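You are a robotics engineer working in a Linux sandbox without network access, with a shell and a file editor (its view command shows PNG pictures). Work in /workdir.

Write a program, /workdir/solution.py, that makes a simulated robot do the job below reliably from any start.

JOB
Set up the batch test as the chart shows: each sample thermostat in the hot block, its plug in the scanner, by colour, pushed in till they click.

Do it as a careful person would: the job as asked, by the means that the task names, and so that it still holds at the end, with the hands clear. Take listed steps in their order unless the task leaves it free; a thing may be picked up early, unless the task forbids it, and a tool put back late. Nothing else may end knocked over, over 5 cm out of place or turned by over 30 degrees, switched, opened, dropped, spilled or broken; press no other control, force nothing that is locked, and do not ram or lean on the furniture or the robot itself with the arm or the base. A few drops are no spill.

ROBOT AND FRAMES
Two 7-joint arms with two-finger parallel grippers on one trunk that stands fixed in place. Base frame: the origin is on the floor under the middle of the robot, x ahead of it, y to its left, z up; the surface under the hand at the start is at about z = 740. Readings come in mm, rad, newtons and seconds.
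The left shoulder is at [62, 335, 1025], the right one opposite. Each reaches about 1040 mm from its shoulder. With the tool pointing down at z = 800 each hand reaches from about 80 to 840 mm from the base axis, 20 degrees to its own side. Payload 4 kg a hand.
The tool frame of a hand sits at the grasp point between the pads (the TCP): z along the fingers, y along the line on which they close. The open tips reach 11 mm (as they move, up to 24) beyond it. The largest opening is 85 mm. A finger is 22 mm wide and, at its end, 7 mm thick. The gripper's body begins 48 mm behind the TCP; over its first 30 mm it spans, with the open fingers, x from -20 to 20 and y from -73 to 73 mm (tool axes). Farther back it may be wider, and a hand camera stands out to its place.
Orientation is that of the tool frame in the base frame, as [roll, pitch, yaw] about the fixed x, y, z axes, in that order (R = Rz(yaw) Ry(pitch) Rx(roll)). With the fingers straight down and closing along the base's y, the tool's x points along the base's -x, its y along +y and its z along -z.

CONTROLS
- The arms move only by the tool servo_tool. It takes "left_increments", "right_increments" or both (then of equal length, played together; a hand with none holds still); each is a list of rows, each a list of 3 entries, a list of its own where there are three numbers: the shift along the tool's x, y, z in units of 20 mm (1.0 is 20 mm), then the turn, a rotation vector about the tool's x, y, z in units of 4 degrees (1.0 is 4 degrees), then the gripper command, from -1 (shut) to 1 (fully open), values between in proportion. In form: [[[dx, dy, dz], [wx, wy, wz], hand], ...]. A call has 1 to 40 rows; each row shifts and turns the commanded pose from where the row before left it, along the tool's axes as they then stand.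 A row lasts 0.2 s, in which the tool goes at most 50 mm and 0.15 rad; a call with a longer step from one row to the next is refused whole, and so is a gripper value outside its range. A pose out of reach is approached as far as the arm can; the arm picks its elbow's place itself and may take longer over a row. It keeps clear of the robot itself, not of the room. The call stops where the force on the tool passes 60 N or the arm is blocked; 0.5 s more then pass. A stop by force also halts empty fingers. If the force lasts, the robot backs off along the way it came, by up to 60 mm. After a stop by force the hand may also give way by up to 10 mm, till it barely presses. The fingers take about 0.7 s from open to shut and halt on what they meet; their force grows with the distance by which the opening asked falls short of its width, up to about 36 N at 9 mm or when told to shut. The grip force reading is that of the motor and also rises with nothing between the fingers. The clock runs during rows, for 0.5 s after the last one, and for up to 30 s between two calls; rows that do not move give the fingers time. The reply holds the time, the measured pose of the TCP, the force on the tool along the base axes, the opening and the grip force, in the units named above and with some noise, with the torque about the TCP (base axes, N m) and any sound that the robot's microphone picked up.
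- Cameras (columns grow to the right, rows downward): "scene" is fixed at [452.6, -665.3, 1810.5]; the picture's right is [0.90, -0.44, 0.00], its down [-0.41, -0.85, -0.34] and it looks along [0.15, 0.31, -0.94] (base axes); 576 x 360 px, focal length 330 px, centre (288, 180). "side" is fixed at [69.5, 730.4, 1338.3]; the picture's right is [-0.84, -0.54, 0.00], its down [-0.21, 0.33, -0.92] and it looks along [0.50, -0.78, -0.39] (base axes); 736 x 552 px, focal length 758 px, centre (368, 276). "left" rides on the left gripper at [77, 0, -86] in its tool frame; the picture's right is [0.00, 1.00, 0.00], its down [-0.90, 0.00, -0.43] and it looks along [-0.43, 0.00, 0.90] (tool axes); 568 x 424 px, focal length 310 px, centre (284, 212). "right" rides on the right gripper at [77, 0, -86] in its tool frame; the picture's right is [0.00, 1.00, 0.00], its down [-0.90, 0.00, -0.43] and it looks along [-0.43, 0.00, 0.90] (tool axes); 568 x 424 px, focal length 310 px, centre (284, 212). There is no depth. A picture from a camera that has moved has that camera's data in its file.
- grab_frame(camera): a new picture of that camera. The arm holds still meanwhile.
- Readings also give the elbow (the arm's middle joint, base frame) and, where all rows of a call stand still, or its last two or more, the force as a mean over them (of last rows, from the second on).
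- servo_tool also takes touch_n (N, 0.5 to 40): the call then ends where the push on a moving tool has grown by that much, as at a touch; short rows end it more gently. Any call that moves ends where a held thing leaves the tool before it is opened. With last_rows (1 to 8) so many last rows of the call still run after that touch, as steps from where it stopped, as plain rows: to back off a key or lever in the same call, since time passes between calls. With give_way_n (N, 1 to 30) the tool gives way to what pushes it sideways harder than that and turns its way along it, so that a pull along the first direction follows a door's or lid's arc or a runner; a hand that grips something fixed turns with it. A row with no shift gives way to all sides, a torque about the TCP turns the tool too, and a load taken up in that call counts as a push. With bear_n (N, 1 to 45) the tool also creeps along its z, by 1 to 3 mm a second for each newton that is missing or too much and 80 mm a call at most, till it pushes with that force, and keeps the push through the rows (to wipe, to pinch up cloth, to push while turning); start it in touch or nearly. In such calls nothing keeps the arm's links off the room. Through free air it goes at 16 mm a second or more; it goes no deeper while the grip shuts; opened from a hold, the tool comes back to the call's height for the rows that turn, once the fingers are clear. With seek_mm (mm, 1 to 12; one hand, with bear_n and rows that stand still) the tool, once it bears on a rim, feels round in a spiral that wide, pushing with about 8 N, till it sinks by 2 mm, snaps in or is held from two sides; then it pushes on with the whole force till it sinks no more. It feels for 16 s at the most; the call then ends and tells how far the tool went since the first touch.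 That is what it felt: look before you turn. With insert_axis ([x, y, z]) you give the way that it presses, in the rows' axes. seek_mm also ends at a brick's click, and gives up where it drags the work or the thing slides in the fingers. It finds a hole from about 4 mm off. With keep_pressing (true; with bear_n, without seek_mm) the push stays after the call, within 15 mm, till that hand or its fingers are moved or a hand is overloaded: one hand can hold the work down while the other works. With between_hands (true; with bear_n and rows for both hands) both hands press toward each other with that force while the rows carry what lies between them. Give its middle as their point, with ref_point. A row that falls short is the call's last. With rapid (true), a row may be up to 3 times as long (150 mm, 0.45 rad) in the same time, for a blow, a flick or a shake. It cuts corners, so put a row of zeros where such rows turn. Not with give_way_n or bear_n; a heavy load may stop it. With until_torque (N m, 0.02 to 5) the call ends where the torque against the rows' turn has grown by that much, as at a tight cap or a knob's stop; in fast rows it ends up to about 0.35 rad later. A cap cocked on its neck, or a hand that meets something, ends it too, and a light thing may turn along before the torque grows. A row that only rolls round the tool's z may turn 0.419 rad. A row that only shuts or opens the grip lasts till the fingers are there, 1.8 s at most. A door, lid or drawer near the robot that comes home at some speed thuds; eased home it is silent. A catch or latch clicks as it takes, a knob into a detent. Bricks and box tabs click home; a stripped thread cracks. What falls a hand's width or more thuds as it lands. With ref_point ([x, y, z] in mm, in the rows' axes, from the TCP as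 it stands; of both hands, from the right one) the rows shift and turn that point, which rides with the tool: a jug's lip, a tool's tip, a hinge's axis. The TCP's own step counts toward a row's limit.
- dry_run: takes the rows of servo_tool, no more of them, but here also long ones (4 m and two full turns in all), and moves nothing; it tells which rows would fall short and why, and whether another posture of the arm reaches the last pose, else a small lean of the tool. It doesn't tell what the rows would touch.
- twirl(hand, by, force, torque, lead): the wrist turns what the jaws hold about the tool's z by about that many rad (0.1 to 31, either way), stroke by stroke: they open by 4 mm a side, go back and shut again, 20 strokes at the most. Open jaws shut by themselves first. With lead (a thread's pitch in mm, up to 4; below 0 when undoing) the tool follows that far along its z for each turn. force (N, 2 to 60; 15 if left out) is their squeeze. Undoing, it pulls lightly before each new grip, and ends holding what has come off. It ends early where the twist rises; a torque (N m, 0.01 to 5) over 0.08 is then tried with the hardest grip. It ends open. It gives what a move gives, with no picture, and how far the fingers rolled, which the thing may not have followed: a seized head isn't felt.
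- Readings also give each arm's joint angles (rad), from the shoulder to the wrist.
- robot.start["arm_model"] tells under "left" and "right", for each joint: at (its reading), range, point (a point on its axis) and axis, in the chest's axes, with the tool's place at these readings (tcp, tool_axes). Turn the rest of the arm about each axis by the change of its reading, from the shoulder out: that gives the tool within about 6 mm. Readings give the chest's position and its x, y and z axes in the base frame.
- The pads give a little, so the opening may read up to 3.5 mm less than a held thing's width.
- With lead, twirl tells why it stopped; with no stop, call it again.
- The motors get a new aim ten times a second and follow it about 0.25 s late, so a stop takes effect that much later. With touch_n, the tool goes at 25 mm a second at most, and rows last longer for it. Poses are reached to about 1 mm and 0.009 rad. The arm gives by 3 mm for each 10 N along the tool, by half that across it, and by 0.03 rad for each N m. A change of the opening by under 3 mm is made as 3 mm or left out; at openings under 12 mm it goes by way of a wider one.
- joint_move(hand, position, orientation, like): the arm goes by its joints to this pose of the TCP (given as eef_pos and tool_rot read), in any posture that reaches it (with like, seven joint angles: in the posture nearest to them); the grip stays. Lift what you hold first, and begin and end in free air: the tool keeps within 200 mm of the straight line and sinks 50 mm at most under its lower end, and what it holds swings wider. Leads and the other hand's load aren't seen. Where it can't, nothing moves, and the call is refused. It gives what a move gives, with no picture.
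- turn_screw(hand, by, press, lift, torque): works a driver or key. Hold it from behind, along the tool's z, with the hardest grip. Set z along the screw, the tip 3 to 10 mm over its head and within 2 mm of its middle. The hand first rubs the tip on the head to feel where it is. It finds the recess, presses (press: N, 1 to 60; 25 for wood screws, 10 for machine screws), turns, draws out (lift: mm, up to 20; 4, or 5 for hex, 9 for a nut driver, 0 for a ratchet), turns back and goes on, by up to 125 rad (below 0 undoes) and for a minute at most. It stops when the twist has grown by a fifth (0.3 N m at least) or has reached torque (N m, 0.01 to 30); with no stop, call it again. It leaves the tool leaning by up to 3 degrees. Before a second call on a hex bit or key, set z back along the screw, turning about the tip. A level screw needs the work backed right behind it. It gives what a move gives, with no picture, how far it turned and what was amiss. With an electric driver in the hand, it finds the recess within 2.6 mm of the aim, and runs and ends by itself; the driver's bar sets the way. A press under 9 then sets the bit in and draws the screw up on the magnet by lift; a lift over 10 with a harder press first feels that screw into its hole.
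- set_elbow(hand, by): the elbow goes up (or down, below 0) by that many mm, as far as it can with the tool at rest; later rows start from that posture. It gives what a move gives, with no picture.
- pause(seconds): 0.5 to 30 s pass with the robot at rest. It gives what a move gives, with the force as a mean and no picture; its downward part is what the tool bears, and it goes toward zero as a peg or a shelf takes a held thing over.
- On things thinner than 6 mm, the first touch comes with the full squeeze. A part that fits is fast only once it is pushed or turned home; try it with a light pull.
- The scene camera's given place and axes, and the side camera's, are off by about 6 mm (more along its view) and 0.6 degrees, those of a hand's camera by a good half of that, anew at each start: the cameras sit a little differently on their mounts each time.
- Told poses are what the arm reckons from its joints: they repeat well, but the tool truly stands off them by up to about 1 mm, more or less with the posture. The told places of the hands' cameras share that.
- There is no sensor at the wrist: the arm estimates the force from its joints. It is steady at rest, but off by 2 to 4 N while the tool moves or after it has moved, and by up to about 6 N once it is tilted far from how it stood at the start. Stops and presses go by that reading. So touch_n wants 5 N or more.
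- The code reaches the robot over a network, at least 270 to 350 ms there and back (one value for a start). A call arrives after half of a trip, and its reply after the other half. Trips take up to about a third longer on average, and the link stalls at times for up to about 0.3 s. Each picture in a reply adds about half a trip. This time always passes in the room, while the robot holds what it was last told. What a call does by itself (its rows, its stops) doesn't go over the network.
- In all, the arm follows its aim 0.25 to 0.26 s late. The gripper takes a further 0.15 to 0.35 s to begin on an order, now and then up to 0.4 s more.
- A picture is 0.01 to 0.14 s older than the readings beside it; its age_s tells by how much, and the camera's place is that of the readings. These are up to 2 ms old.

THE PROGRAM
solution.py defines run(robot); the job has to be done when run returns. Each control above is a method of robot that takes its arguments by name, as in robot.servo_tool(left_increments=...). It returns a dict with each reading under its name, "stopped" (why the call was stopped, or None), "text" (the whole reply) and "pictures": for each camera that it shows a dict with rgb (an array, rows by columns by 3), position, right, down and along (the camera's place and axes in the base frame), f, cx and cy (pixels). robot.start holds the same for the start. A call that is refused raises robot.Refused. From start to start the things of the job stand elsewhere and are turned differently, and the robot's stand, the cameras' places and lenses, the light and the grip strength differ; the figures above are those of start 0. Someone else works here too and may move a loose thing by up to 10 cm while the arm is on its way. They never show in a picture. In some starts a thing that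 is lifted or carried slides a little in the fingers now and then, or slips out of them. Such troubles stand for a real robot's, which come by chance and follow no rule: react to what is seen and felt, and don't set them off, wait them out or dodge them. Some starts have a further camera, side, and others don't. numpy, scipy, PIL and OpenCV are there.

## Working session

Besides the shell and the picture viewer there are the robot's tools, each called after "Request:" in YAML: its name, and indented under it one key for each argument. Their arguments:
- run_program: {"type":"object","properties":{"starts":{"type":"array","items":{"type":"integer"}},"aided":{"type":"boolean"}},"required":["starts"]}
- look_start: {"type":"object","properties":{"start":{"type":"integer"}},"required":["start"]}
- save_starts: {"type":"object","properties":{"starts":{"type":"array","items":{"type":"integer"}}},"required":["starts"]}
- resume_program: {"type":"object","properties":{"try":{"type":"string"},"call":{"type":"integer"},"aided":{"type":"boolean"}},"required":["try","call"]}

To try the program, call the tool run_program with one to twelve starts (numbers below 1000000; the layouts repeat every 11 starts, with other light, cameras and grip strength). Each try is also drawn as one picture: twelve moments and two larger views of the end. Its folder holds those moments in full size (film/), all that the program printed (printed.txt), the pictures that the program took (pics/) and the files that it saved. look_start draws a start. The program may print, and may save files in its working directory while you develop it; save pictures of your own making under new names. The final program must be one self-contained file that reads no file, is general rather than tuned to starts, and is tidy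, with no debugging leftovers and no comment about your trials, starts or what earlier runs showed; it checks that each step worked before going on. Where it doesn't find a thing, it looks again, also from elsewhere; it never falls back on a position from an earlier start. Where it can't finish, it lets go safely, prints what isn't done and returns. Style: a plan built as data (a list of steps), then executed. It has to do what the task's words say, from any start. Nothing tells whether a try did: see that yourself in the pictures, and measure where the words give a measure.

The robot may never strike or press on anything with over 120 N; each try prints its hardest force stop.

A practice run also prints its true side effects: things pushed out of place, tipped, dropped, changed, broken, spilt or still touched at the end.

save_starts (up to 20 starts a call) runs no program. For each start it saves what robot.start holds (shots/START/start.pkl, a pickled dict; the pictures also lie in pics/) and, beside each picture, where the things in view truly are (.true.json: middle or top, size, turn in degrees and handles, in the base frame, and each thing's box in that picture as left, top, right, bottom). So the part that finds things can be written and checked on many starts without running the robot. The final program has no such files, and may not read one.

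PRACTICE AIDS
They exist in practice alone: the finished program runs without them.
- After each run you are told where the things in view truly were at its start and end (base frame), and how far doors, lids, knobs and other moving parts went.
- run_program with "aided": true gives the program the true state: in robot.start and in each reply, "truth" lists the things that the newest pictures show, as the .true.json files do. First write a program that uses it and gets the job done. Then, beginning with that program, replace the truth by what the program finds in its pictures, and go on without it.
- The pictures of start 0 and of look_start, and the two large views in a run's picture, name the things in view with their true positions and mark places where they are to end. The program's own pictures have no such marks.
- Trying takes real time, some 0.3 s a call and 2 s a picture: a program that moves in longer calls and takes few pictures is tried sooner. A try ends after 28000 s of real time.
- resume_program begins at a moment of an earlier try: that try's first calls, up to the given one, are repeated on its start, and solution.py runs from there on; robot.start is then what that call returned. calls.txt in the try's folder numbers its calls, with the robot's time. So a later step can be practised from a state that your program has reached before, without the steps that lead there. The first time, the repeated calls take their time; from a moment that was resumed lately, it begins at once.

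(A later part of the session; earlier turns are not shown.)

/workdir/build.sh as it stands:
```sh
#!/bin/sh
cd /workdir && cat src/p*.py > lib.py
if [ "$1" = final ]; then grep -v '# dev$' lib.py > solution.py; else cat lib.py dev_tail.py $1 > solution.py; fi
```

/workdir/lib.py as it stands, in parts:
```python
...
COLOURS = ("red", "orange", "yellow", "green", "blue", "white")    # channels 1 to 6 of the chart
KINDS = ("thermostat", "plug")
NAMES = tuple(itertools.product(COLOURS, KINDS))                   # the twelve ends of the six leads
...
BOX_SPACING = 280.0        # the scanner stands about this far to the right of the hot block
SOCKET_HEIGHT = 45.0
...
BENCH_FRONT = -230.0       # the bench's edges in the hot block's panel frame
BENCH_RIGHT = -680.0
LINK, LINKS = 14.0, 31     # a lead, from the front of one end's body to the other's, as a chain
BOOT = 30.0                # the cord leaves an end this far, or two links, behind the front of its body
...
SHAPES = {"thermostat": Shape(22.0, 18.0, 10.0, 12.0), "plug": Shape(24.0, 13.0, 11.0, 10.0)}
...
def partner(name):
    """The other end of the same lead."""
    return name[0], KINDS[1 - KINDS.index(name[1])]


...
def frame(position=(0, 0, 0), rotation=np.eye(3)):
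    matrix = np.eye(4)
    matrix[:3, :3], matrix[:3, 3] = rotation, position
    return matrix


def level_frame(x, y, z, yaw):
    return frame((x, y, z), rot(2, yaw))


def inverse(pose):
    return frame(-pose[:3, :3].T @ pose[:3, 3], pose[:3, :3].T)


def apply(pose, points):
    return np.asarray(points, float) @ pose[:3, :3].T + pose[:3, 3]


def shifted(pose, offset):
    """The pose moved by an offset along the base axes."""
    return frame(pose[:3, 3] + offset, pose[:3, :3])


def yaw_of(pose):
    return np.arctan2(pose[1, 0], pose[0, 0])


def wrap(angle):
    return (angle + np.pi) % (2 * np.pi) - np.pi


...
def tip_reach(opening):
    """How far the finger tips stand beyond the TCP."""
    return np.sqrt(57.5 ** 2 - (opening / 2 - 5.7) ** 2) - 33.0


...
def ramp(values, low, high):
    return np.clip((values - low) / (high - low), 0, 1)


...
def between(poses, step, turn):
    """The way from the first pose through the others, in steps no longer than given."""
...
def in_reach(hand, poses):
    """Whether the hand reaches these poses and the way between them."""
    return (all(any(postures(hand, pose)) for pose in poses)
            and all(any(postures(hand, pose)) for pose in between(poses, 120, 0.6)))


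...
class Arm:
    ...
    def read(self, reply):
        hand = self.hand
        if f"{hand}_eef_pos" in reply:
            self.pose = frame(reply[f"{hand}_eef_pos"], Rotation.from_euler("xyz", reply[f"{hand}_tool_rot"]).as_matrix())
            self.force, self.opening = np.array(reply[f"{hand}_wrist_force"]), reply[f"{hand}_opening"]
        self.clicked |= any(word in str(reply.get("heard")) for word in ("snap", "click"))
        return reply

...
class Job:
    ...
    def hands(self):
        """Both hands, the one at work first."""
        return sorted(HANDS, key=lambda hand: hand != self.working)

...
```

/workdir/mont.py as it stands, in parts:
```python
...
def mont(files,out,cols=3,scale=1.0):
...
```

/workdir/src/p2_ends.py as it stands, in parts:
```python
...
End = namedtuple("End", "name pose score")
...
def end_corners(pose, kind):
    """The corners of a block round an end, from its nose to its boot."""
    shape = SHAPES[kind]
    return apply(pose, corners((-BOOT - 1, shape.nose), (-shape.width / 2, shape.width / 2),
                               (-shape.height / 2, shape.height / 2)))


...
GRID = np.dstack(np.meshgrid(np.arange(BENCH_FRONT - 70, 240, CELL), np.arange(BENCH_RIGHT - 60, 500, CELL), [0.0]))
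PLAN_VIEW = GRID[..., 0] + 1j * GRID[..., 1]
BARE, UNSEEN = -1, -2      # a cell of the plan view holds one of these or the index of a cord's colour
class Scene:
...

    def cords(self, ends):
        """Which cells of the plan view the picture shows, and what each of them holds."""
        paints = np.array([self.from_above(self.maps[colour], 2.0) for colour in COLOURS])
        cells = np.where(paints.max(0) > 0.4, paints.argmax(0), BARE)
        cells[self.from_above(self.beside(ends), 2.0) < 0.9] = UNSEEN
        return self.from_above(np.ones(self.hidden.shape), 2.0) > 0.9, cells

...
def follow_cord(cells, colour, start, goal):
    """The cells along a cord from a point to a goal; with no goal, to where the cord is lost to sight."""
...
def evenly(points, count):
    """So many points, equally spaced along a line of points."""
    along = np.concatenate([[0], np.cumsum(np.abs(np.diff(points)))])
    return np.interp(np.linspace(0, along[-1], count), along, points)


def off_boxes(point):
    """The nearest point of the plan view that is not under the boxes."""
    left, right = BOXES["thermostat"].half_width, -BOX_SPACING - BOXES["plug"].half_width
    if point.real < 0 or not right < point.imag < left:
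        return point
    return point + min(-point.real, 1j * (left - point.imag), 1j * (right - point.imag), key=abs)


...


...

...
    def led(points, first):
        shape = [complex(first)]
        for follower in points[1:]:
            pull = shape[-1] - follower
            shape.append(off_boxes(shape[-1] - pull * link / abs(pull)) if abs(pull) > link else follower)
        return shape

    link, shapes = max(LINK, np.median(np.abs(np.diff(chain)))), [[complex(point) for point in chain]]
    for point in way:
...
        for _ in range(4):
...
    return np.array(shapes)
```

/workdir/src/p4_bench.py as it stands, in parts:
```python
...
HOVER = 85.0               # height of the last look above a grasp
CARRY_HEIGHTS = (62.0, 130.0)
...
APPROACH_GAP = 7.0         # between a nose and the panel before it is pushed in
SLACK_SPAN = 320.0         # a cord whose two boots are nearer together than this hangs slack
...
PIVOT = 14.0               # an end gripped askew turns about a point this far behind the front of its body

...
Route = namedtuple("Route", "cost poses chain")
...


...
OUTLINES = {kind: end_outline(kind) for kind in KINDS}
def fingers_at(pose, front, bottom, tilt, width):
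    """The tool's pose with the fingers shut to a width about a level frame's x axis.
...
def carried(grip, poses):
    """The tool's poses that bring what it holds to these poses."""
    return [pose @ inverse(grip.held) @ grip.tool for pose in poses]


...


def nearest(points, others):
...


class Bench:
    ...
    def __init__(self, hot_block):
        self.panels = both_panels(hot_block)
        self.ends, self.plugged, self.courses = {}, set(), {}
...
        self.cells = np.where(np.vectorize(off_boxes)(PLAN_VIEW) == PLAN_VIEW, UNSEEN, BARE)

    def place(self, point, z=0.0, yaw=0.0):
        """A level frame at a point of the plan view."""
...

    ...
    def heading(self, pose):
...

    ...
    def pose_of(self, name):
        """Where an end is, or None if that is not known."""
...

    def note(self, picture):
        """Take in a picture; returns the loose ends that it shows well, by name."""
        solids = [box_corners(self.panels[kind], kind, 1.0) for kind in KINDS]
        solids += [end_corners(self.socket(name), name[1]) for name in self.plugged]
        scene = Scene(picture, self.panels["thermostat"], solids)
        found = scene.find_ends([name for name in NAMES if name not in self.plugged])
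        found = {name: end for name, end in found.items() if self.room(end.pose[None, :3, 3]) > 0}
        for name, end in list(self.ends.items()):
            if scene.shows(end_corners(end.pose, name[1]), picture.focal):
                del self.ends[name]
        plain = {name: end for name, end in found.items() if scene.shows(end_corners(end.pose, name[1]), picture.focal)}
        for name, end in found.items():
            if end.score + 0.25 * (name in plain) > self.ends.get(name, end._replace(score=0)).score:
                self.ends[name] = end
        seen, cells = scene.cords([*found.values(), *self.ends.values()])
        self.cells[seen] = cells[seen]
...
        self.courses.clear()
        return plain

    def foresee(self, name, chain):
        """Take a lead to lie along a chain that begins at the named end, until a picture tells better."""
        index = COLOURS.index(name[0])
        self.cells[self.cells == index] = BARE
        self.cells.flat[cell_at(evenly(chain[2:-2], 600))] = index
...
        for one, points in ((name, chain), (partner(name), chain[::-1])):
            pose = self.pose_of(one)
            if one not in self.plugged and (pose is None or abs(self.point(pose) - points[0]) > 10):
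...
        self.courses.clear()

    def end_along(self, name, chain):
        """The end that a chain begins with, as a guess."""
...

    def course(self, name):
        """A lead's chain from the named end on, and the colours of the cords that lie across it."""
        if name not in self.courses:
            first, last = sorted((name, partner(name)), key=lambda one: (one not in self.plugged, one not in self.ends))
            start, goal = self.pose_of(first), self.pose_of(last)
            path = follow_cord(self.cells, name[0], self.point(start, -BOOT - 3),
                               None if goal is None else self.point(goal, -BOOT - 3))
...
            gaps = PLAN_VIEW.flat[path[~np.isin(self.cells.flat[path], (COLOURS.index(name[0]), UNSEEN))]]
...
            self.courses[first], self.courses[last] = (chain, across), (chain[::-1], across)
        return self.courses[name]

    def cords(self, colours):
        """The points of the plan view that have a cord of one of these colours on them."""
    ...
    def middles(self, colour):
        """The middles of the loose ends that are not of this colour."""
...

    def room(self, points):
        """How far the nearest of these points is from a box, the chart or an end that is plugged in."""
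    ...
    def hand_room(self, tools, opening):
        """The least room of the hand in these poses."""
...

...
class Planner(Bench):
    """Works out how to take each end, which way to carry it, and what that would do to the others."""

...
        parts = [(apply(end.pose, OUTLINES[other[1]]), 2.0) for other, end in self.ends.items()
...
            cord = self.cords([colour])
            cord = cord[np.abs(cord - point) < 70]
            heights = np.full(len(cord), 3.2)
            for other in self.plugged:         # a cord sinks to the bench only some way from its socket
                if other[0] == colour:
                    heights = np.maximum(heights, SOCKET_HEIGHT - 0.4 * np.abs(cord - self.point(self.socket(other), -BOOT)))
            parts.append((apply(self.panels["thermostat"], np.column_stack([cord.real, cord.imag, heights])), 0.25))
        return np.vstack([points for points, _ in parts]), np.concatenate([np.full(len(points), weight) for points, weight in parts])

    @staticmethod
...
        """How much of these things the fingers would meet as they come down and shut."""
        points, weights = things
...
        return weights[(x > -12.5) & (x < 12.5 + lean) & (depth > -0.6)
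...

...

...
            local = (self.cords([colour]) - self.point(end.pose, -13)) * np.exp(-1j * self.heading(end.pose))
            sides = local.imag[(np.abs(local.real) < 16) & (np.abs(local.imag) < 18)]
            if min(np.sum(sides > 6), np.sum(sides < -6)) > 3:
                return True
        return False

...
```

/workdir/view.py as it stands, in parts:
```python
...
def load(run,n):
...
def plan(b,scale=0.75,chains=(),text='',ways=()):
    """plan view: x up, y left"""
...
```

View /workdir/v/a.png

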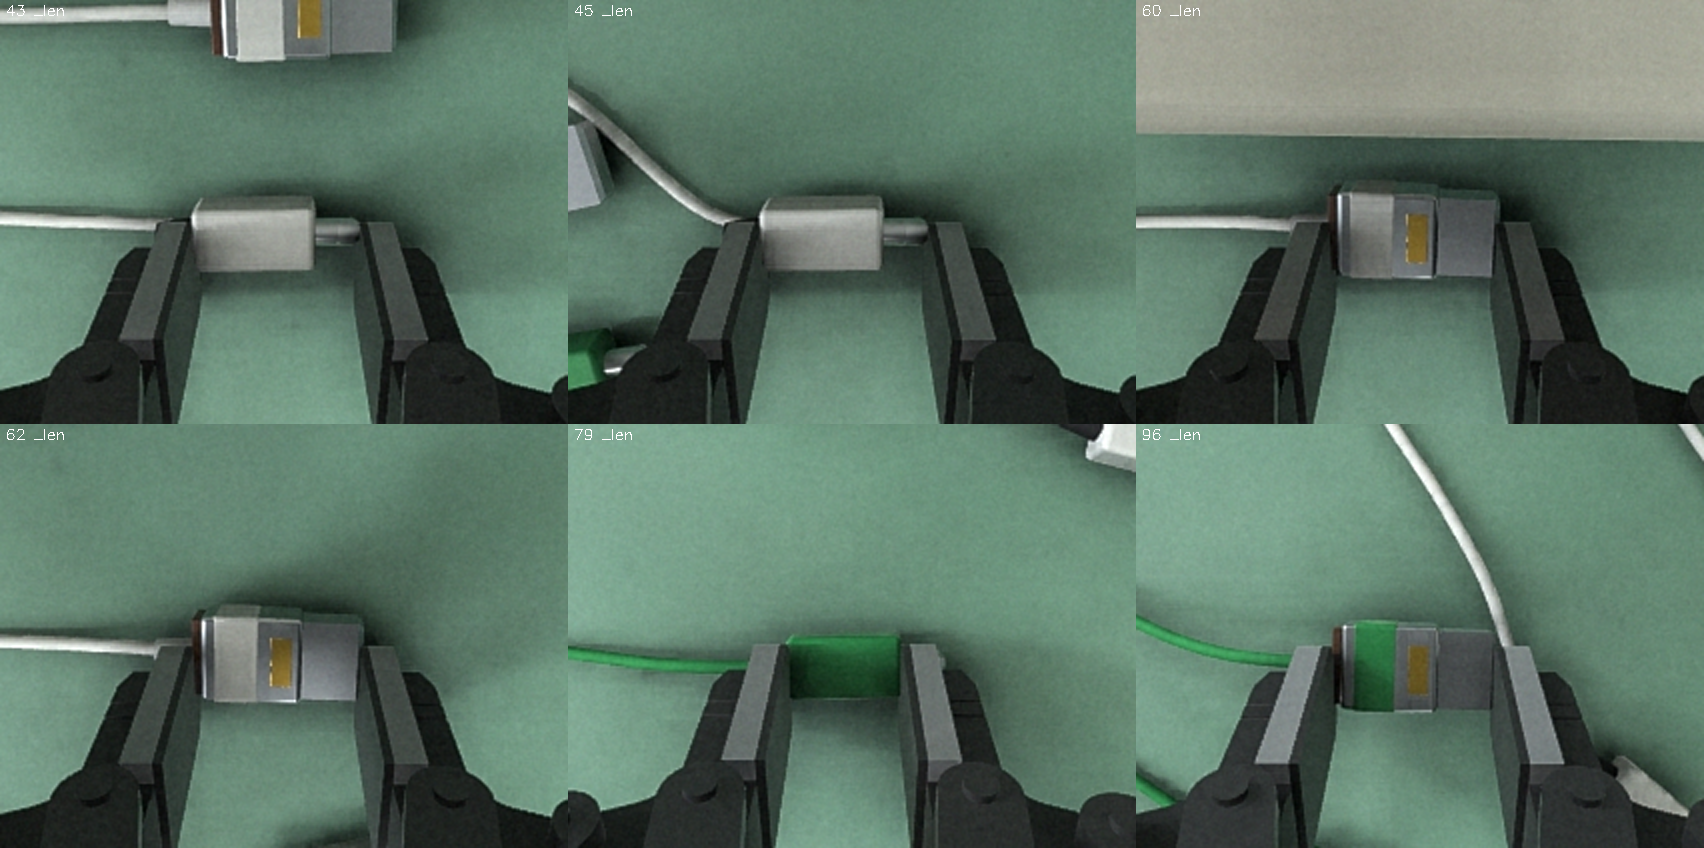

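```bash
cd /workdir && python - <<'EOF'
s=open('src/p2_ends.py').read()
a=s.index('def drag')
s=s[:a]+'''def inland(point):
    """How far a point of the plan view is from the bench's edges; below 0 beyond them."""
    return np.minimum(np.real(point) - BENCH_FRONT, np.imag(point) - BENCH_RIGHT)


def drag(chain, way, anchored):
    """The shapes that a chain takes on the bench while its first point is led along a way.

    Its last point is heavy: it follows only once the chain is taut, and never if it is anchored."""
    def led(points, first):
        shape = [complex(first)]
        for follower in points[1:]:
            pull = shape[-1] - follower
            shape.append(off_boxes(shape[-1] - pull * link / abs(pull)) if abs(pull) > link else follower)
        return shape

    link, shapes = max(LINK, np.median(np.abs(np.diff(chain)))), [[complex(point) for point in chain]]
    for point in way:
        shape, tail = shapes[-1], shapes[-1][-1]
        for _ in range(4):
            shape = led(led(shape[::-1], tail)[::-1], point)
        shapes.append(shape[:-1] + [tail] if anchored or abs(shape[-1] - tail) < 7 else shape)
    return np.array(shapes)


'''
open('src/p2_ends.py','w').write(s)

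s=open('src/p4_bench.py').read()
s=s.replace('''# The fingers shut at tool; what they then hold has the frame held, which is led along route.
Grip = namedtuple("Grip", "cost tool opening held")
Route = namedtuple("Route", "cost poses chain")
Move = namedtuple("Move", "hand name grip route home")
''','''# The fingers shut at tool, from opening to width; what they then hold has the frame held.
Grip = namedtuple("Grip", "cost tool opening width held")
# That frame is led through poses, after which the lead is expected to lie along chain.
Route = namedtuple("Route", "cost poses chain")
# The action is "take_home", "shift" (to a better place, by the body) or "draw" (the same, by the cord).
Move = namedtuple("Move", "action hand name grip route")
''')
s=s.replace("DRAW_HEIGHT = 22.0","SHIFT_HEIGHT = 18.0")
s=s.replace('''        self.ends, self.plugged, self.courses = {}, set(), {}
''','''        self.ends, self.plugged, self.courses = {}, set(), {}
        self.beneath = {name: set() for name in NAMES}         # the cords that an end is known to lie on top of
''')
s=s.replace('''        self.cells[(cells == BARE) & ((GRID[..., 0] < BENCH_FRONT) | (GRID[..., 1] < BENCH_RIGHT))] = UNSEEN
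''','''        self.cells[(cells == BARE) & (inland(PLAN_VIEW) < 0)] = UNSEEN
''')
s=s.replace('''        for one, points in ((name, chain), (partner(name), chain[::-1])):
            pose = self.pose_of(one)
            if one not in self.plugged and (pose is None or abs(self.point(pose) - points[0]) > 10):
                self.ends[one] = self.end_along(one, points)
''','''        for colours in self.beneath.values():
            colours.discard(name[0])
        for one, points in ((name, chain), (partner(name), chain[::-1])):
            pose = self.pose_of(one)
            if one not in self.plugged and (pose is None or abs(self.point(pose) - points[0]) > 10):
                self.ends[one], self.beneath[one] = self.end_along(one, points), set(COLOURS)
''')
a=s.index('    def course(self'); b=s.index('    def cords(self')
s=s[:a]+'''    def course(self, name):
        """A lead's chain from the named end on, and the colours of the cords that lie across it."""
        if name not in self.courses:
            first, last = sorted((name, partner(name)), key=lambda one: (one not in self.plugged, one not in self.ends))
            start, goal = self.pose_of(first), self.pose_of(last)
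            path = follow_cord(self.cells, name[0], self.point(start, -BOOT - 3),
                               None if goal is None else self.point(goal, -BOOT - 3))
            cord = ndimage.uniform_filter1d(PLAN_VIEW.flat[path], 5, mode="nearest")
            if goal is None and inland(cord[-1]) < 10 < inland(cord[0]):         # the rest hangs over the edge
                cord = cord[:np.flatnonzero(inland(cord) > 10)[-1] + 1]
                rest = max(LINK * (LINKS - 5) - np.abs(np.diff(cord)).sum(), 10)
                cord = np.append(cord, cord[-1] - rest * (1 if cord[-1].real < BENCH_FRONT + 15 else 1j))
            cord = evenly(cord, LINKS - 4)
            front = cord[-1] + BOOT * np.exp(1j * np.angle(cord[-1] - cord[-3])) if goal is None else self.point(goal)
            chain = np.concatenate([evenly([self.point(start), cord[0]], 3)[:2], cord, evenly([cord[-1], front], 3)[1:]])
            gaps = PLAN_VIEW.flat[path[~np.isin(self.cells.flat[path], (COLOURS.index(name[0]), UNSEEN))]]
            across = {colour for colour in set(COLOURS) - {name[0]} if np.sum(distances(self.cords([colour]), gaps) < 8) > 9}
            self.courses[first], self.courses[last] = (chain, across), (chain[::-1], across)
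        return self.courses[name]

'''+s[b:]
s=s.replace('''def nearest(points, others):
    """The least distance between two sets of points of the plan view."""
    return np.abs(np.subtract.outer(np.ravel(points), np.ravel(others))).min(initial=999)
''','''def distances(points, others):
    """How far each of some points of the plan view is from the nearest of some others."""
    return np.abs(np.subtract.outer(np.ravel(points), np.ravel(others))).min(1, initial=999)


def nearest(points, others):
    return distances(points, others).min(initial=999)
''')

a=s.index('    def things_near')
s=s[:a]+'''    def things_near(self, point, name, by_cord):
        """Points, with weights, on the cords and loose ends round a point, but for what is to be gripped."""
        parts = [(apply(end.pose, OUTLINES[other[1]]), 2.0) for other, end in self.ends.items()
                 if (other != name or by_cord) and abs(self.point(end.pose) - point) < 90]
        for colour in set(COLOURS) - {name[0] if by_cord else None}:
            cord = self.cords([colour])
            cord = cord[np.abs(cord - point) < 70]
            heights = np.full(len(cord), 3.2)
            for other in self.plugged:         # a cord sinks to the bench only some way from its socket
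                if other[0] == colour:
                    heights = np.maximum(heights, SOCKET_HEIGHT - 0.4 * np.abs(cord - self.point(self.socket(other), -BOOT)))
            parts.append((apply(self.panels["thermostat"], np.column_stack([cord.real, cord.imag, heights])), 0.25))
        return np.vstack([points for points, _ in parts]), np.concatenate([np.full(len(points), weight) for points, weight in parts])

    @staticmethod
    def clutter(things, grip):
        """How much of these things the fingers would meet as they come down and shut."""
        points, weights = things
        x, y, z = apply(inverse(grip.tool), points).T
        depth = tip_reach(grip.opening) - z
        lean = np.maximum(depth, 0) * np.hypot(*grip.tool[:2, 2]) / -grip.tool[2, 2]
        return weights[(x > -12.5) & (x < 12.5 + lean) & (depth > -0.6)
                       & (np.abs(y) > grip.width / 2 - 2) & (np.abs(y) < grip.opening / 2 + 11 + 0.4 * depth)].sum()

    def ranked(self, grips, things):
        """Those of some grips that keep the hand off the boxes, with the clutter added to their cost, best first."""
        grips = [grip._replace(cost=grip.cost + self.clutter(things, grip)) for grip in grips
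                 if self.hand_room([grip.tool], grip.opening) > 4]
        return sorted(grips, key=lambda grip: grip.cost)

    def covered(self, end):
        """Whether another lead's cord may lie over an end's body."""
        for colour in set(COLOURS) - {end.name[0]} - self.beneath[end.name]:
            local = (self.cords([colour]) - self.point(end.pose, -13)) * np.exp(-1j * self.heading(end.pose))
            sides = local.imag[(np.abs(local.real) < 16) & (np.abs(local.imag) < 18)]
            if min(np.sum(sides > 6), np.sum(sides < -6)) > 3:
                return True
        return False

    def grips(self, end):
        """Ways to take an end across its body, from behind, so that it can be plugged in."""
        shape, covered, options = SHAPES[end.name[1]], self.covered(end), []
        for swing, tilt, gap in itertools.product((0, 20, -20, 40, -40), range(15, 50, 5), (7, 4)):
            held = end.pose @ level_frame(-PIVOT, 0, 0, np.radians(swing)) @ frame((PIVOT, 0, 0))
            opening = 2 * (np.abs(apply(inverse(held) @ end.pose, OUTLINES[end.name[1]])[:, 1]).max() + gap)
            for rise in (0.8, 4.0) if tilt <= 25 else (0.8,):        # the higher grip passes over cords on the bench
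                tool = fingers_at(held, -3, rise - shape.height / 2, np.radians(tilt), shape.width)
                cost = abs(tilt - 20) / 5 + (swing != 0) * (4 + abs(swing) / 12) + (7 - gap) / 2 + (rise > 1) * 1.5
                if swing == 0 or tilt <= 35:
                    options.append(Grip(cost + 12 * covered, tool, opening, shape.width, held))
        return self.ranked(options, self.things_near(self.point(end.pose), end.name, False))

    def shifting_grips(self, end):
        """Ways to take an end only to move it: across from either side, or from its nose to its back."""
        shape, options = SHAPES[end.name[1]], []
        for (x, swing), tilt, gap in itertools.product(((0, 0), (-shape.length, np.pi)), (12, 25, 35, 45, 55), (7, 4)):
            tool = fingers_at(end.pose @ level_frame(x, 0, 0, swing), -3, 0.8 - shape.height / 2, np.radians(tilt), shape.width)
            options.append(Grip(tilt / 25 + (7 - gap) / 2, tool, shape.width + 2 * gap, shape.width, end.pose))
        length = shape.nose + shape.length
        for side, (tilt, front) in itertools.product((1, -1), ((12, 9), (12, 4), (25, 8), (35, 9))):
            middle = end.pose @ level_frame(shape.nose - length / 2, 0, 0, side * np.pi / 2)
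            tool = fingers_at(middle, front, 0.8 - shape.height / 2, np.radians(tilt), length)
            options.append(Grip(tilt / 25 + (9 - front) / 10, tool, length + 16, length, end.pose))
        return self.ranked(options, self.things_near(self.point(end.pose), end.name, False))

    def pinches(self, name, chain, link):
        """Ways to pinch a lead's cord at a point of its chain."""
        along, options = np.angle(chain[link - 1] - chain[link + 1]), []
        for swing, flip, tilt in itertools.product((0, 25, -25, 50, -50), (0, 180), (10, 25, 40)):
            held = self.place(chain[link], 0, along + np.radians(swing + flip))
            cost = abs(swing) / 20 + tilt / 25 + abs(self.heading(held)) / 2
            options.append(Grip(cost, fingers_at(held, 17, -0.6, np.radians(tilt), 0), 24 + abs(swing) / 5, 0, held))
        return self.ranked(options, self.things_near(chain[link], name, True))

    def crowding(self, colour, chain):
        """How ill the end that a chain begins with would lie for being taken, from 0 upward."""
        middle = (chain[0] + chain[1]) / 2
        return (3 * ramp(self.room(self.place(middle, 10)[None, :3, 3]), 85, 15) ** 2 + max(60 - inland(middle), 0) / 20
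                + ramp(nearest(middle, self.middles(colour)), 55, 25) + 0.7 * ramp(nearest(middle, chain[6:]), 35, 12)
                + ramp(nearest(middle, self.cords(set(COLOURS) - {colour})), 40, 12))

    def disturbance(self, colour, shapes, heights):
        """How much a part of a lead that is dragged through these shapes would upset the loose things."""
        moving = np.abs(np.diff(shapes, axis=0)) > 3
        grounded = np.arange(shapes.shape[1]) * LINK >= 1.2 * np.reshape(heights, (-1, 1))
        swept = shapes[1:][moving & grounded]
        cost = sum(ramp(nearest(middle, swept), 18, 8) + ramp(nearest(middle, shapes[-1]), 32, 12)
                   for middle in self.middles(colour))
        trail = shapes[1:, -1][moving[:, -1]]
        return (cost + ramp(nearest(trail, self.middles(colour)), 35, 15)
                + 0.7 * ramp(nearest(trail, self.cords(set(COLOURS) - {colour})), 14, 4))

    def route(self, name, poses):
        """What comes of leading a loose end through these poses, to rest at the last one."""
        colour, start, chain = name[0], self.ends[name].pose, self.course(name)[0]
        way, anchored = between([start] + poses, 15, 0.4), partner(name) in self.plugged
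        shapes = drag(chain[2:], [self.point(step, -BOOT) for step in way], anchored)
        cost = self.disturbance(colour, shapes, [step[2, 3] - start[2, 3] for step in way])
        after = np.concatenate([[self.point(poses[-1]), self.point(poses[-1], -BOOT / 2)], shapes[-1]])
        if anchored:
            anchor = apply(self.socket(partner(name)), (-BOOT, 0, 0))
            spans = [np.linalg.norm(apply(step, (-BOOT, 0, 0)) - anchor) for step in way]
            return Route(cost + (max(spans + [SLACK_SPAN]) - max(spans[0], SLACK_SPAN)) / 8, poses, after)
        trailed = abs(after[-1] - chain[-1])
        cost += 0.7 * ramp(nearest(after[-1], after[:-7]), 32, 12)
        return Route(cost + ramp(trailed, 10, 40) * (0.3 + self.crowding(colour, after[::-1])) + trailed / 300, poses, after)

    def reaches(self, hand, grip, poses):
        """Whether a hand can come down for a grip and lead what it holds through these poses."""
        return in_reach(hand, [shifted(grip.tool, (0, 0, HOVER + 40)), grip.tool] + carried(grip, poses))

    # ------------------------------------------------------------------ taking an end home

    def ways_home(self, name, pose):
        """Ways of an end from the bench, along a lane in front of the boxes, into its socket, as (cost, poses)."""
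        start, yaw, socket = self.point(pose), self.heading(pose), self.socket(name)
        goal, middle = self.point(socket), -BOX_SPACING / 2
        outward = 20 * np.sign(start.imag - middle) * (abs(start.imag - middle) > 270)
        lanes = (-120, -75, -170) if abs(start.imag - goal.imag) > 150 else (-70, -110)
        for lane, height in itertools.product(lanes, CARRY_HEIGHTS):
            poses = [self.place(start, CARRY_HEIGHTS[0], yaw)]
            if start.real > -60 or abs(start.imag - goal.imag) > 150:
                aside = complex(lane, start.imag + (outward if start.real > -40 else 0.35 * (goal - start).imag))
                poses += [self.place((3 * start + aside) / 4, height, yaw), self.place(aside, height, yaw)]
            poses += [self.place(goal + lane, height), self.place(goal - 50, CARRY_HEIGHTS[0]), socket]
            doubles_back = start.real > 0          # low over its own cord, it would throw a loop in it
            yield 0.05 * lanes.index(lane) + 0.2 * (doubles_back != (height > CARRY_HEIGHTS[0])), poses

    def routes_home(self, name):
        """The routes home of a loose end, the one that does least harm first."""
        routes = [(cost, self.route(name, poses)) for cost, poses in self.ways_home(name, self.ends[name].pose)]
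        return sorted((route._replace(cost=route.cost + cost) for cost, route in routes), key=lambda route: route.cost)

    def move_home(self, name, hands):
        """The best way to carry a loose end to its socket, or None."""
        beyond = self.socket(name) @ frame((12, 0, 0))
        options = itertools.product(self.grips(self.ends[name]), self.routes_home(name), hands)
        for grip, route, hand in sorted(options, key=lambda o: o[0].cost + 6 * o[1].cost + 2 * hands.index(o[2])):
            if self.reaches(hand, grip, route.poses + [beyond]):
                return Move("take_home", hand, name, grip, route)
        return None

    def within_grasp(self, end, hands):
        """Whether a hand could take an end square from where it lies, and bring it home."""
        for hand, tilt, (_, poses) in itertools.product(hands, (15, 25, 35), self.ways_home(end.name, end.pose)):
            grip = Grip(0, fingers_at(end.pose, -3, -4, np.radians(tilt), 18), 32, 18, end.pose)
            if self.hand_room([grip.tool], grip.opening) > 12 and self.reaches(hand, grip, poses):
                return True
        return False

    # ------------------------------------------------------------------ bringing an end to a better place

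    def first_feasible(self, action, name, hands, options):
        """The first of these (route, grips) that a hand can do, by choice one that leaves the end within grasp."""
        promising = (option for option in options if self.within_grasp(self.end_along(name, option[0].chain), hands))
        for route, grips in itertools.chain(promising, options):
            for grip, hand in itertools.product(grips, hands):
                if (self.reaches(hand, grip, route.poses)
                        and self.hand_room(between(carried(grip, route.poses), 30, 0.3), grip.opening) > 4):
                    return Move(action, hand, name, grip, route)
        return None

    def move_by_body(self, name, hands):
        """The best way to lift an end a little and lay it where a hand can take it properly, or None."""
        end, chain = self.ends[name], self.course(name)[0]
        grips = [grip for grip in self.shifting_grips(end) if grip.cost < 12 and any(self.reaches(hand, grip, []) for hand in hands)]
        if not grips or self.covered(end):
            return None
        start, z, routes = self.point(end.pose, -PIVOT), SHAPES[name[1]].height / 2, []
        for distance, direction, turn in itertools.product((30, 55, 80, 110), range(0, 360, 30), (0, 35, -35)):
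            goal = start + distance * np.exp(1j * np.radians(direction))
            down = self.place(goal, z + 2.5, self.heading(end.pose) + np.radians(turn)) @ frame((PIVOT, 0, 0))
            if inland(goal) > 30 and self.room(end_corners(down, name[1])) > 20:
                route = self.route(name, [shifted(end.pose, (0, 0, SHIFT_HEIGHT)), shifted(down, (0, 0, SHIFT_HEIGHT)), down])
                after = route.chain
                slack = max(abs(chain[2] - chain[8]) - abs(after[2] - chain[8]), 0)          # it would lie in a loop
                kink = abs(np.angle((after[0] - after[2]) / (after[2] - after[6])))
                cost = distance / 100 + slack / 40 + kink / 2 + 1.5 * self.crowding(name[0], after)
                routes.append(route._replace(cost=route.cost + cost))
        return self.first_feasible("shift", name, hands, [(route, grips) for route in sorted(routes, key=lambda route: route.cost)])

    def pulls(self, name, grip, link):
        """Routes for a pinched link of a lead's chain that let the named end trail to a free place."""
        colour, (chain, across), anchored = name[0], self.course(name), partner(name) in self.plugged
        tether = np.abs(np.diff(chain[link:-2])).sum() - 15 if anchored else np.inf
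        for x, y in itertools.product((-70, -105, -140, -175), range(-200, 201, 50)):
            goal = complex(x, chain[link].imag + y)
            way = evenly([chain[link], goal], int(abs(goal - chain[link]) / 15) + 2)[1:]
            ahead, behind = drag(chain[link::-1], way, False), drag(chain[link:], way, anchored)
            after = np.concatenate([ahead[-1, ::-1], behind[-1, 1:]])
            if abs(after[0] - chain[0]) > 35 and abs(goal - chain[-3]) < tether and inland(goal) > 50 and goal.imag < 440:
                cost = len(way) / 25 + link / 20 + abs(np.angle(after[0] - after[2])) / 4 + 1.5 * self.crowding(colour, after)
                cost += self.disturbance(colour, ahead, 0) + self.disturbance(colour, behind, 0)
                cost += ramp(abs(after[-1] - chain[-1]), 10, 40) * self.crowding(colour, after[::-1])
                cost += sum((6 if other in across else 0.5) * ramp(nearest(way, self.cords([other])), 25, 12)
                            for other in set(COLOURS) - {colour})
                turn = wrap(2 * (np.angle(after[link - 3] - goal) - self.heading(grip.held))) / 2      # along the trailing cord
                yaw = self.heading(grip.held) + np.clip(turn, -0.8, 0.8)
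                poses = [shifted(grip.held, (0, 0, SHIFT_HEIGHT)), self.place(goal, SHIFT_HEIGHT, yaw), self.place(way[-2:][0], 3, yaw)]
                yield Route(cost + grip.cost / 5, poses, after)

    def move_by_cord(self, name, hands):
        """The best way to draw an end by its cord to where a hand can take it, or None."""
        chain, cord, options = self.course(name)[0], self.cords([name[0]]), []
        for link in range(4, LINKS - 8):
            strays = cord[distances(cord, evenly(chain[link - 4:link + 5], 60)) > 7]          # a loop would catch a finger
            if inland(chain[link]) > 15 and nearest(chain[link], cord) < 3 and np.sum(np.abs(strays - chain[link]) < 32) < 6:
                grips = (grip for grip in self.pinches(name, chain, link) if any(self.reaches(hand, grip, []) for hand in hands))
                for grip in itertools.islice(grips, 1):
                    options += [(route, [grip]) for route in self.pulls(name, grip, link) if grip.cost < 8]
        return self.first_feasible("draw", name, hands, sorted(options, key=lambda option: option[0].cost)[:100])

    # ------------------------------------------------------------------ what to do next

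    def next_move(self, name, hands, tried):
        """The move for an end, given the actions tried on it so far: home if it lies well, else to a better place."""
        if name not in self.ends:
            return None if self.pose_of(partner(name)) is None else self.move_by_cord(name, hands)
        home = self.move_home(name, hands)
        patience = PATIENCE + 5 * (len(tried) - tried.count("take_home")) - 5 * tried.count("take_home")
        if home is not None and home.grip.cost <= patience:
            return home
        if tried.count("shift") > 2 * tried.count("draw") + 1:
            return self.move_by_cord(name, hands) or self.move_by_body(name, hands) or home
        return self.move_by_body(name, hands) or self.move_by_cord(name, hands) or home

    def untimeliness(self, colour):
        """How ill it suits to take up a lead while the other loose ones lie where they do."""
        names = [name for name in self.ends if name[0] == colour]
        if not names:
            return 20.0
        chain, across = self.course(names[0])
        others = {other: self.point(end.pose, -10) for other, end in self.ends.items() if other[0] != colour}
        on_top = {other[0] for other, middle in others.items() if other[0] in across or nearest(middle, evenly(chain, 150)) < 9}
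        sockets = np.array([self.point(self.socket((colour, kind))) for kind in KINDS])
        overhung = sum(ramp(nearest(middle, np.subtract.outer(sockets, (20, 45, 70))), 75, 25) for middle in others.values())
        in_front = np.mean((chain.real < 0) & (np.abs(chain.imag + BOX_SPACING / 2) < BOX_SPACING))
        return 3 * len(on_top) + overhung - 8 * in_front + min(self.routes_home(name)[0].cost for name in names)

    def awkwardness(self, name, hands):
        """How ill it suits to begin a lead with this end."""
        if name not in self.ends:
            return -1.0            # it has to be hauled in while the other end is still free
        home = self.move_home(name, hands)
        return self.routes_home(name)[0].cost + (1.5 if home is None else min(home.grip.cost, 20) / 20)


'''
s=s.replace('''PIVOT = 14.0 ''','''PATIENCE = 11.0            # the highest cost of a grip that is tried before the end is brought to a better place
PIVOT = 14.0 ''')
open('src/p4_bench.py','w').write(s)
EOF
cat > t12.py <<'EOF'
"""simulate the planner on the surveyed layouts"""
from view import *
import time
def saved(i):
    panels,ends,cells=pickle.load(open(f'v/bench{i}.pkl','rb')); b=Planner(panels['thermostat']); b.panels=panels; b.ends={k:End(*v) for k,v in ends.items()}; b.cells=cells; return b
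def text(b,m):
    name=m.name
    s='%s%s:%s%.0f'%(name[0][0],name[1][0],m.hand[0].upper(),np.degrees(np.arccos(-m.grip.tool[2,2])))
    if name in b.ends:
        sw=np.degrees(wrap(yaw_of(m.grip.tool)-yaw_of(b.ends[name].pose))); s+=('' if abs(sw)<1 else 'sw%.0f'%sw)
    s+='(%.0f,%.1f)'%(m.grip.cost,m.route.cost)
    return s if m.action=='take_home' else '[%s %s]'%(m.action.upper(),s)
def show(b,m): return plan(b,0.6,[(m.name[0],m.route.chain)],text(b,m),[[b.point(m.grip.held)]+[b.point(p) for p in m.route.poses]])
if __name__=='__main__':
  for i in [int(a) for a in sys.argv[1:] if a.isdigit()] or range(11):
    b=saved(i); hands=['right','left']; t0=time.time(); out=[]; todo=list(COLOURS); ims=[]
    while todo:
        c=min(todo,key=b.untimeliness); todo.remove(c)
        for name in sorted([(c,k) for k in KINDS],key=lambda n:b.awkwardness(n,hands)):
          tried=[]
          for _ in range(4):
            m=b.next_move(name,hands,tried)
            if m is None: out.append('!!'+name[0][0]+name[1][0]); break
            tried.append(m.action); hands.sort(key=lambda h:h!=m.hand); ims.append(show(b,m)); out.append(text(b,m))
            if m.action=='take_home': b.plugged.add(name); del b.ends[name]
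            b.foresee(name,m.route.chain)
            if m.action=='take_home': break
    print(i,'%.0fs'%(time.time()-t0),' '.join(out)); mont(ims,f'v/sim{i}.png',3)
EOF
./build.sh && (python t12.py 0 1 2 3 4 > /tmp/a.txt 2>&1 & python t12.py 5 6 7 8 9 10 > /tmp/b.txt 2>&1; wait; cat /tmp/a.txt /tmp/b.txt)
```

```text
0 12s op:R25sw40(8,0.0) [SHIFT ot:R12sw-90(0,1.5)] ot:R20(2,0.0) bt:R20(0,0.0) bp:R20(0,0.0) wt:R20(0,0.0) wp:R20(0,0.0) [SHIFT gp:R25sw-90(1,0.4)] gp:R20(0,0.0) gt:R20(0,0.0) rt:R20(12,0.1) rp:R20(3,0.0) yt:R25(1,0.0) [DRAW yp:R10sw10(0,1.0)] yp:R20(0,0.0)
1 8s ot:R30sw-40(9,0.0) [SHIFT op:R12sw90(0,1.3)] op:R20(0,0.0) bt:R20(0,0.0) bp:R20(0,0.0) yt:L20(0,0.0) yp:L35(3,0.0) gp:R20(0,0.0) gt:R20(0,0.0) wp:R20(0,0.0) wt:R20(0,0.0) rp:R20(0,0.1) rt:L20(0,0.0)
2 8s op:R15(1,0.1) ot:R20sw-40(7,0.0) bt:R20(0,0.0) bp:R15(1,0.0) rt:R20(0,0.0) rp:R20(2,0.1) yt:R20(0,0.0) yp:R20(0,0.1) gp:R15(1,0.1) gt:R15(1,0.1) wp:R20(0,0.0) wt:R20(0,0.1)
3 16s bt:R20(0,0.0) bp:R15(1,0.0) op:R20sw40(9,0.0) ot:R15(1,0.0) wp:R20(0,0.0) [SHIFT wt:R12sw90(4,0.8)] wt:R20(0,0.1) gp:R20(0,0.1) gt:R20(0,0.1) [DRAW rt:R25sw17(1,4.8)] rt:R20(2,0.2) [DRAW rp:R40sw6(6,4.2)] rp:R20(0,0.0) yt:R45(5,0.0) yp:R25(1,0.1)
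4 10s bp:R20(0,0.0) bt:R25sw-40(8,0.3) op:R30sw40(9,0.0) ot:L20(0,0.0) [SHIFT rt:L25sw-90(1,0.4)] rt:L20(0,0.0) [DRAW rp:L40sw-62(2,4.3)] rp:L20(0,0.0) yt:L20(0,0.0) yp:L20(0,0.0) gp:R20(0,0.0) gt:R20(0,0.0) wp:R20(0,0.0) wt:R30sw40(11,0.0)
5 8s op:R20(2,0.2) ot:R20(0,0.0) bt:R20(0,0.0) bp:R15(1,0.4) rp:R20(0,0.1) rt:R20(0,0.0) wt:R15(7,0.1) wp:R15(1,0.0) yt:R20(0,0.0) yp:R15sw40(10,0.0) gp:R20(0,0.1) gt:R20(0,0.1)
6 8s op:R20(0,0.0) ot:R25(1,0.0) bt:R20(0,0.0) bp:R20(0,0.0) rt:L20(0,0.4) rp:L15(1,0.1) yt:L20(0,0.0) yp:L25sw-20(8,0.0) wp:R20(2,0.0) wt:R25(1,0.0) gp:R20(0,0.0) gt:R20(0,0.0)
7 7s op:R20(0,0.0) ot:R25(1,0.0) bt:R20(0,0.0) bp:R20(0,0.0) yt:L20(0,0.0) yp:L25(2,0.0) rt:L20(0,0.0) rp:L20(1,0.0) wp:R20(0,0.0) wt:R20(0,0.0) gp:R20(0,0.1) gt:R25(1,0.0)
8 13s op:R20(0,0.0) ot:R20(0,0.0) bt:R20(0,0.0) bp:R15sw40(8,0.0) wp:R15(1,0.0) [SHIFT wt:R12sw90(5,0.9)] wt:R20(0,0.0) rt:R15(2,0.0) [DRAW rp:R40sw-50(3,3.3)] rp:R35sw-20(10,0.1) gp:R15(1,0.1) gt:R15(1,0.1) [DRAW yt:R40sw92(2,2.5)] yt:R35(26,0.0) [SHIFT yp:R45(2,0.6)] yp:R25(1,0.1)
9 7s ot:L20(0,0.0) op:L20(0,0.0) bt:L20(0,0.0) bp:R20(0,0.0) rt:L20(0,0.0) rp:L25sw-40(10,0.1) yt:L20(0,0.0) yp:L20(0,0.0) wt:R20(0,0.1) wp:R20(0,0.0) gp:R20(0,0.0) gt:R20(0,0.0)
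10 8s op:R20(2,0.0) ot:R25(1,0.0) bt:R20(0,0.0) bp:R20(0,0.0) wp:R15(1,0.0) [SHIFT wt:R12sw90(4,0.6)] wt:R20(0,0.0) rt:L20(0,0.0) rp:L25sw-40(9,0.1) yt:L20(0,0.0) yp:L25(1,0.0) gp:R20(0,0.0) gt:R20(0,0.0)
```

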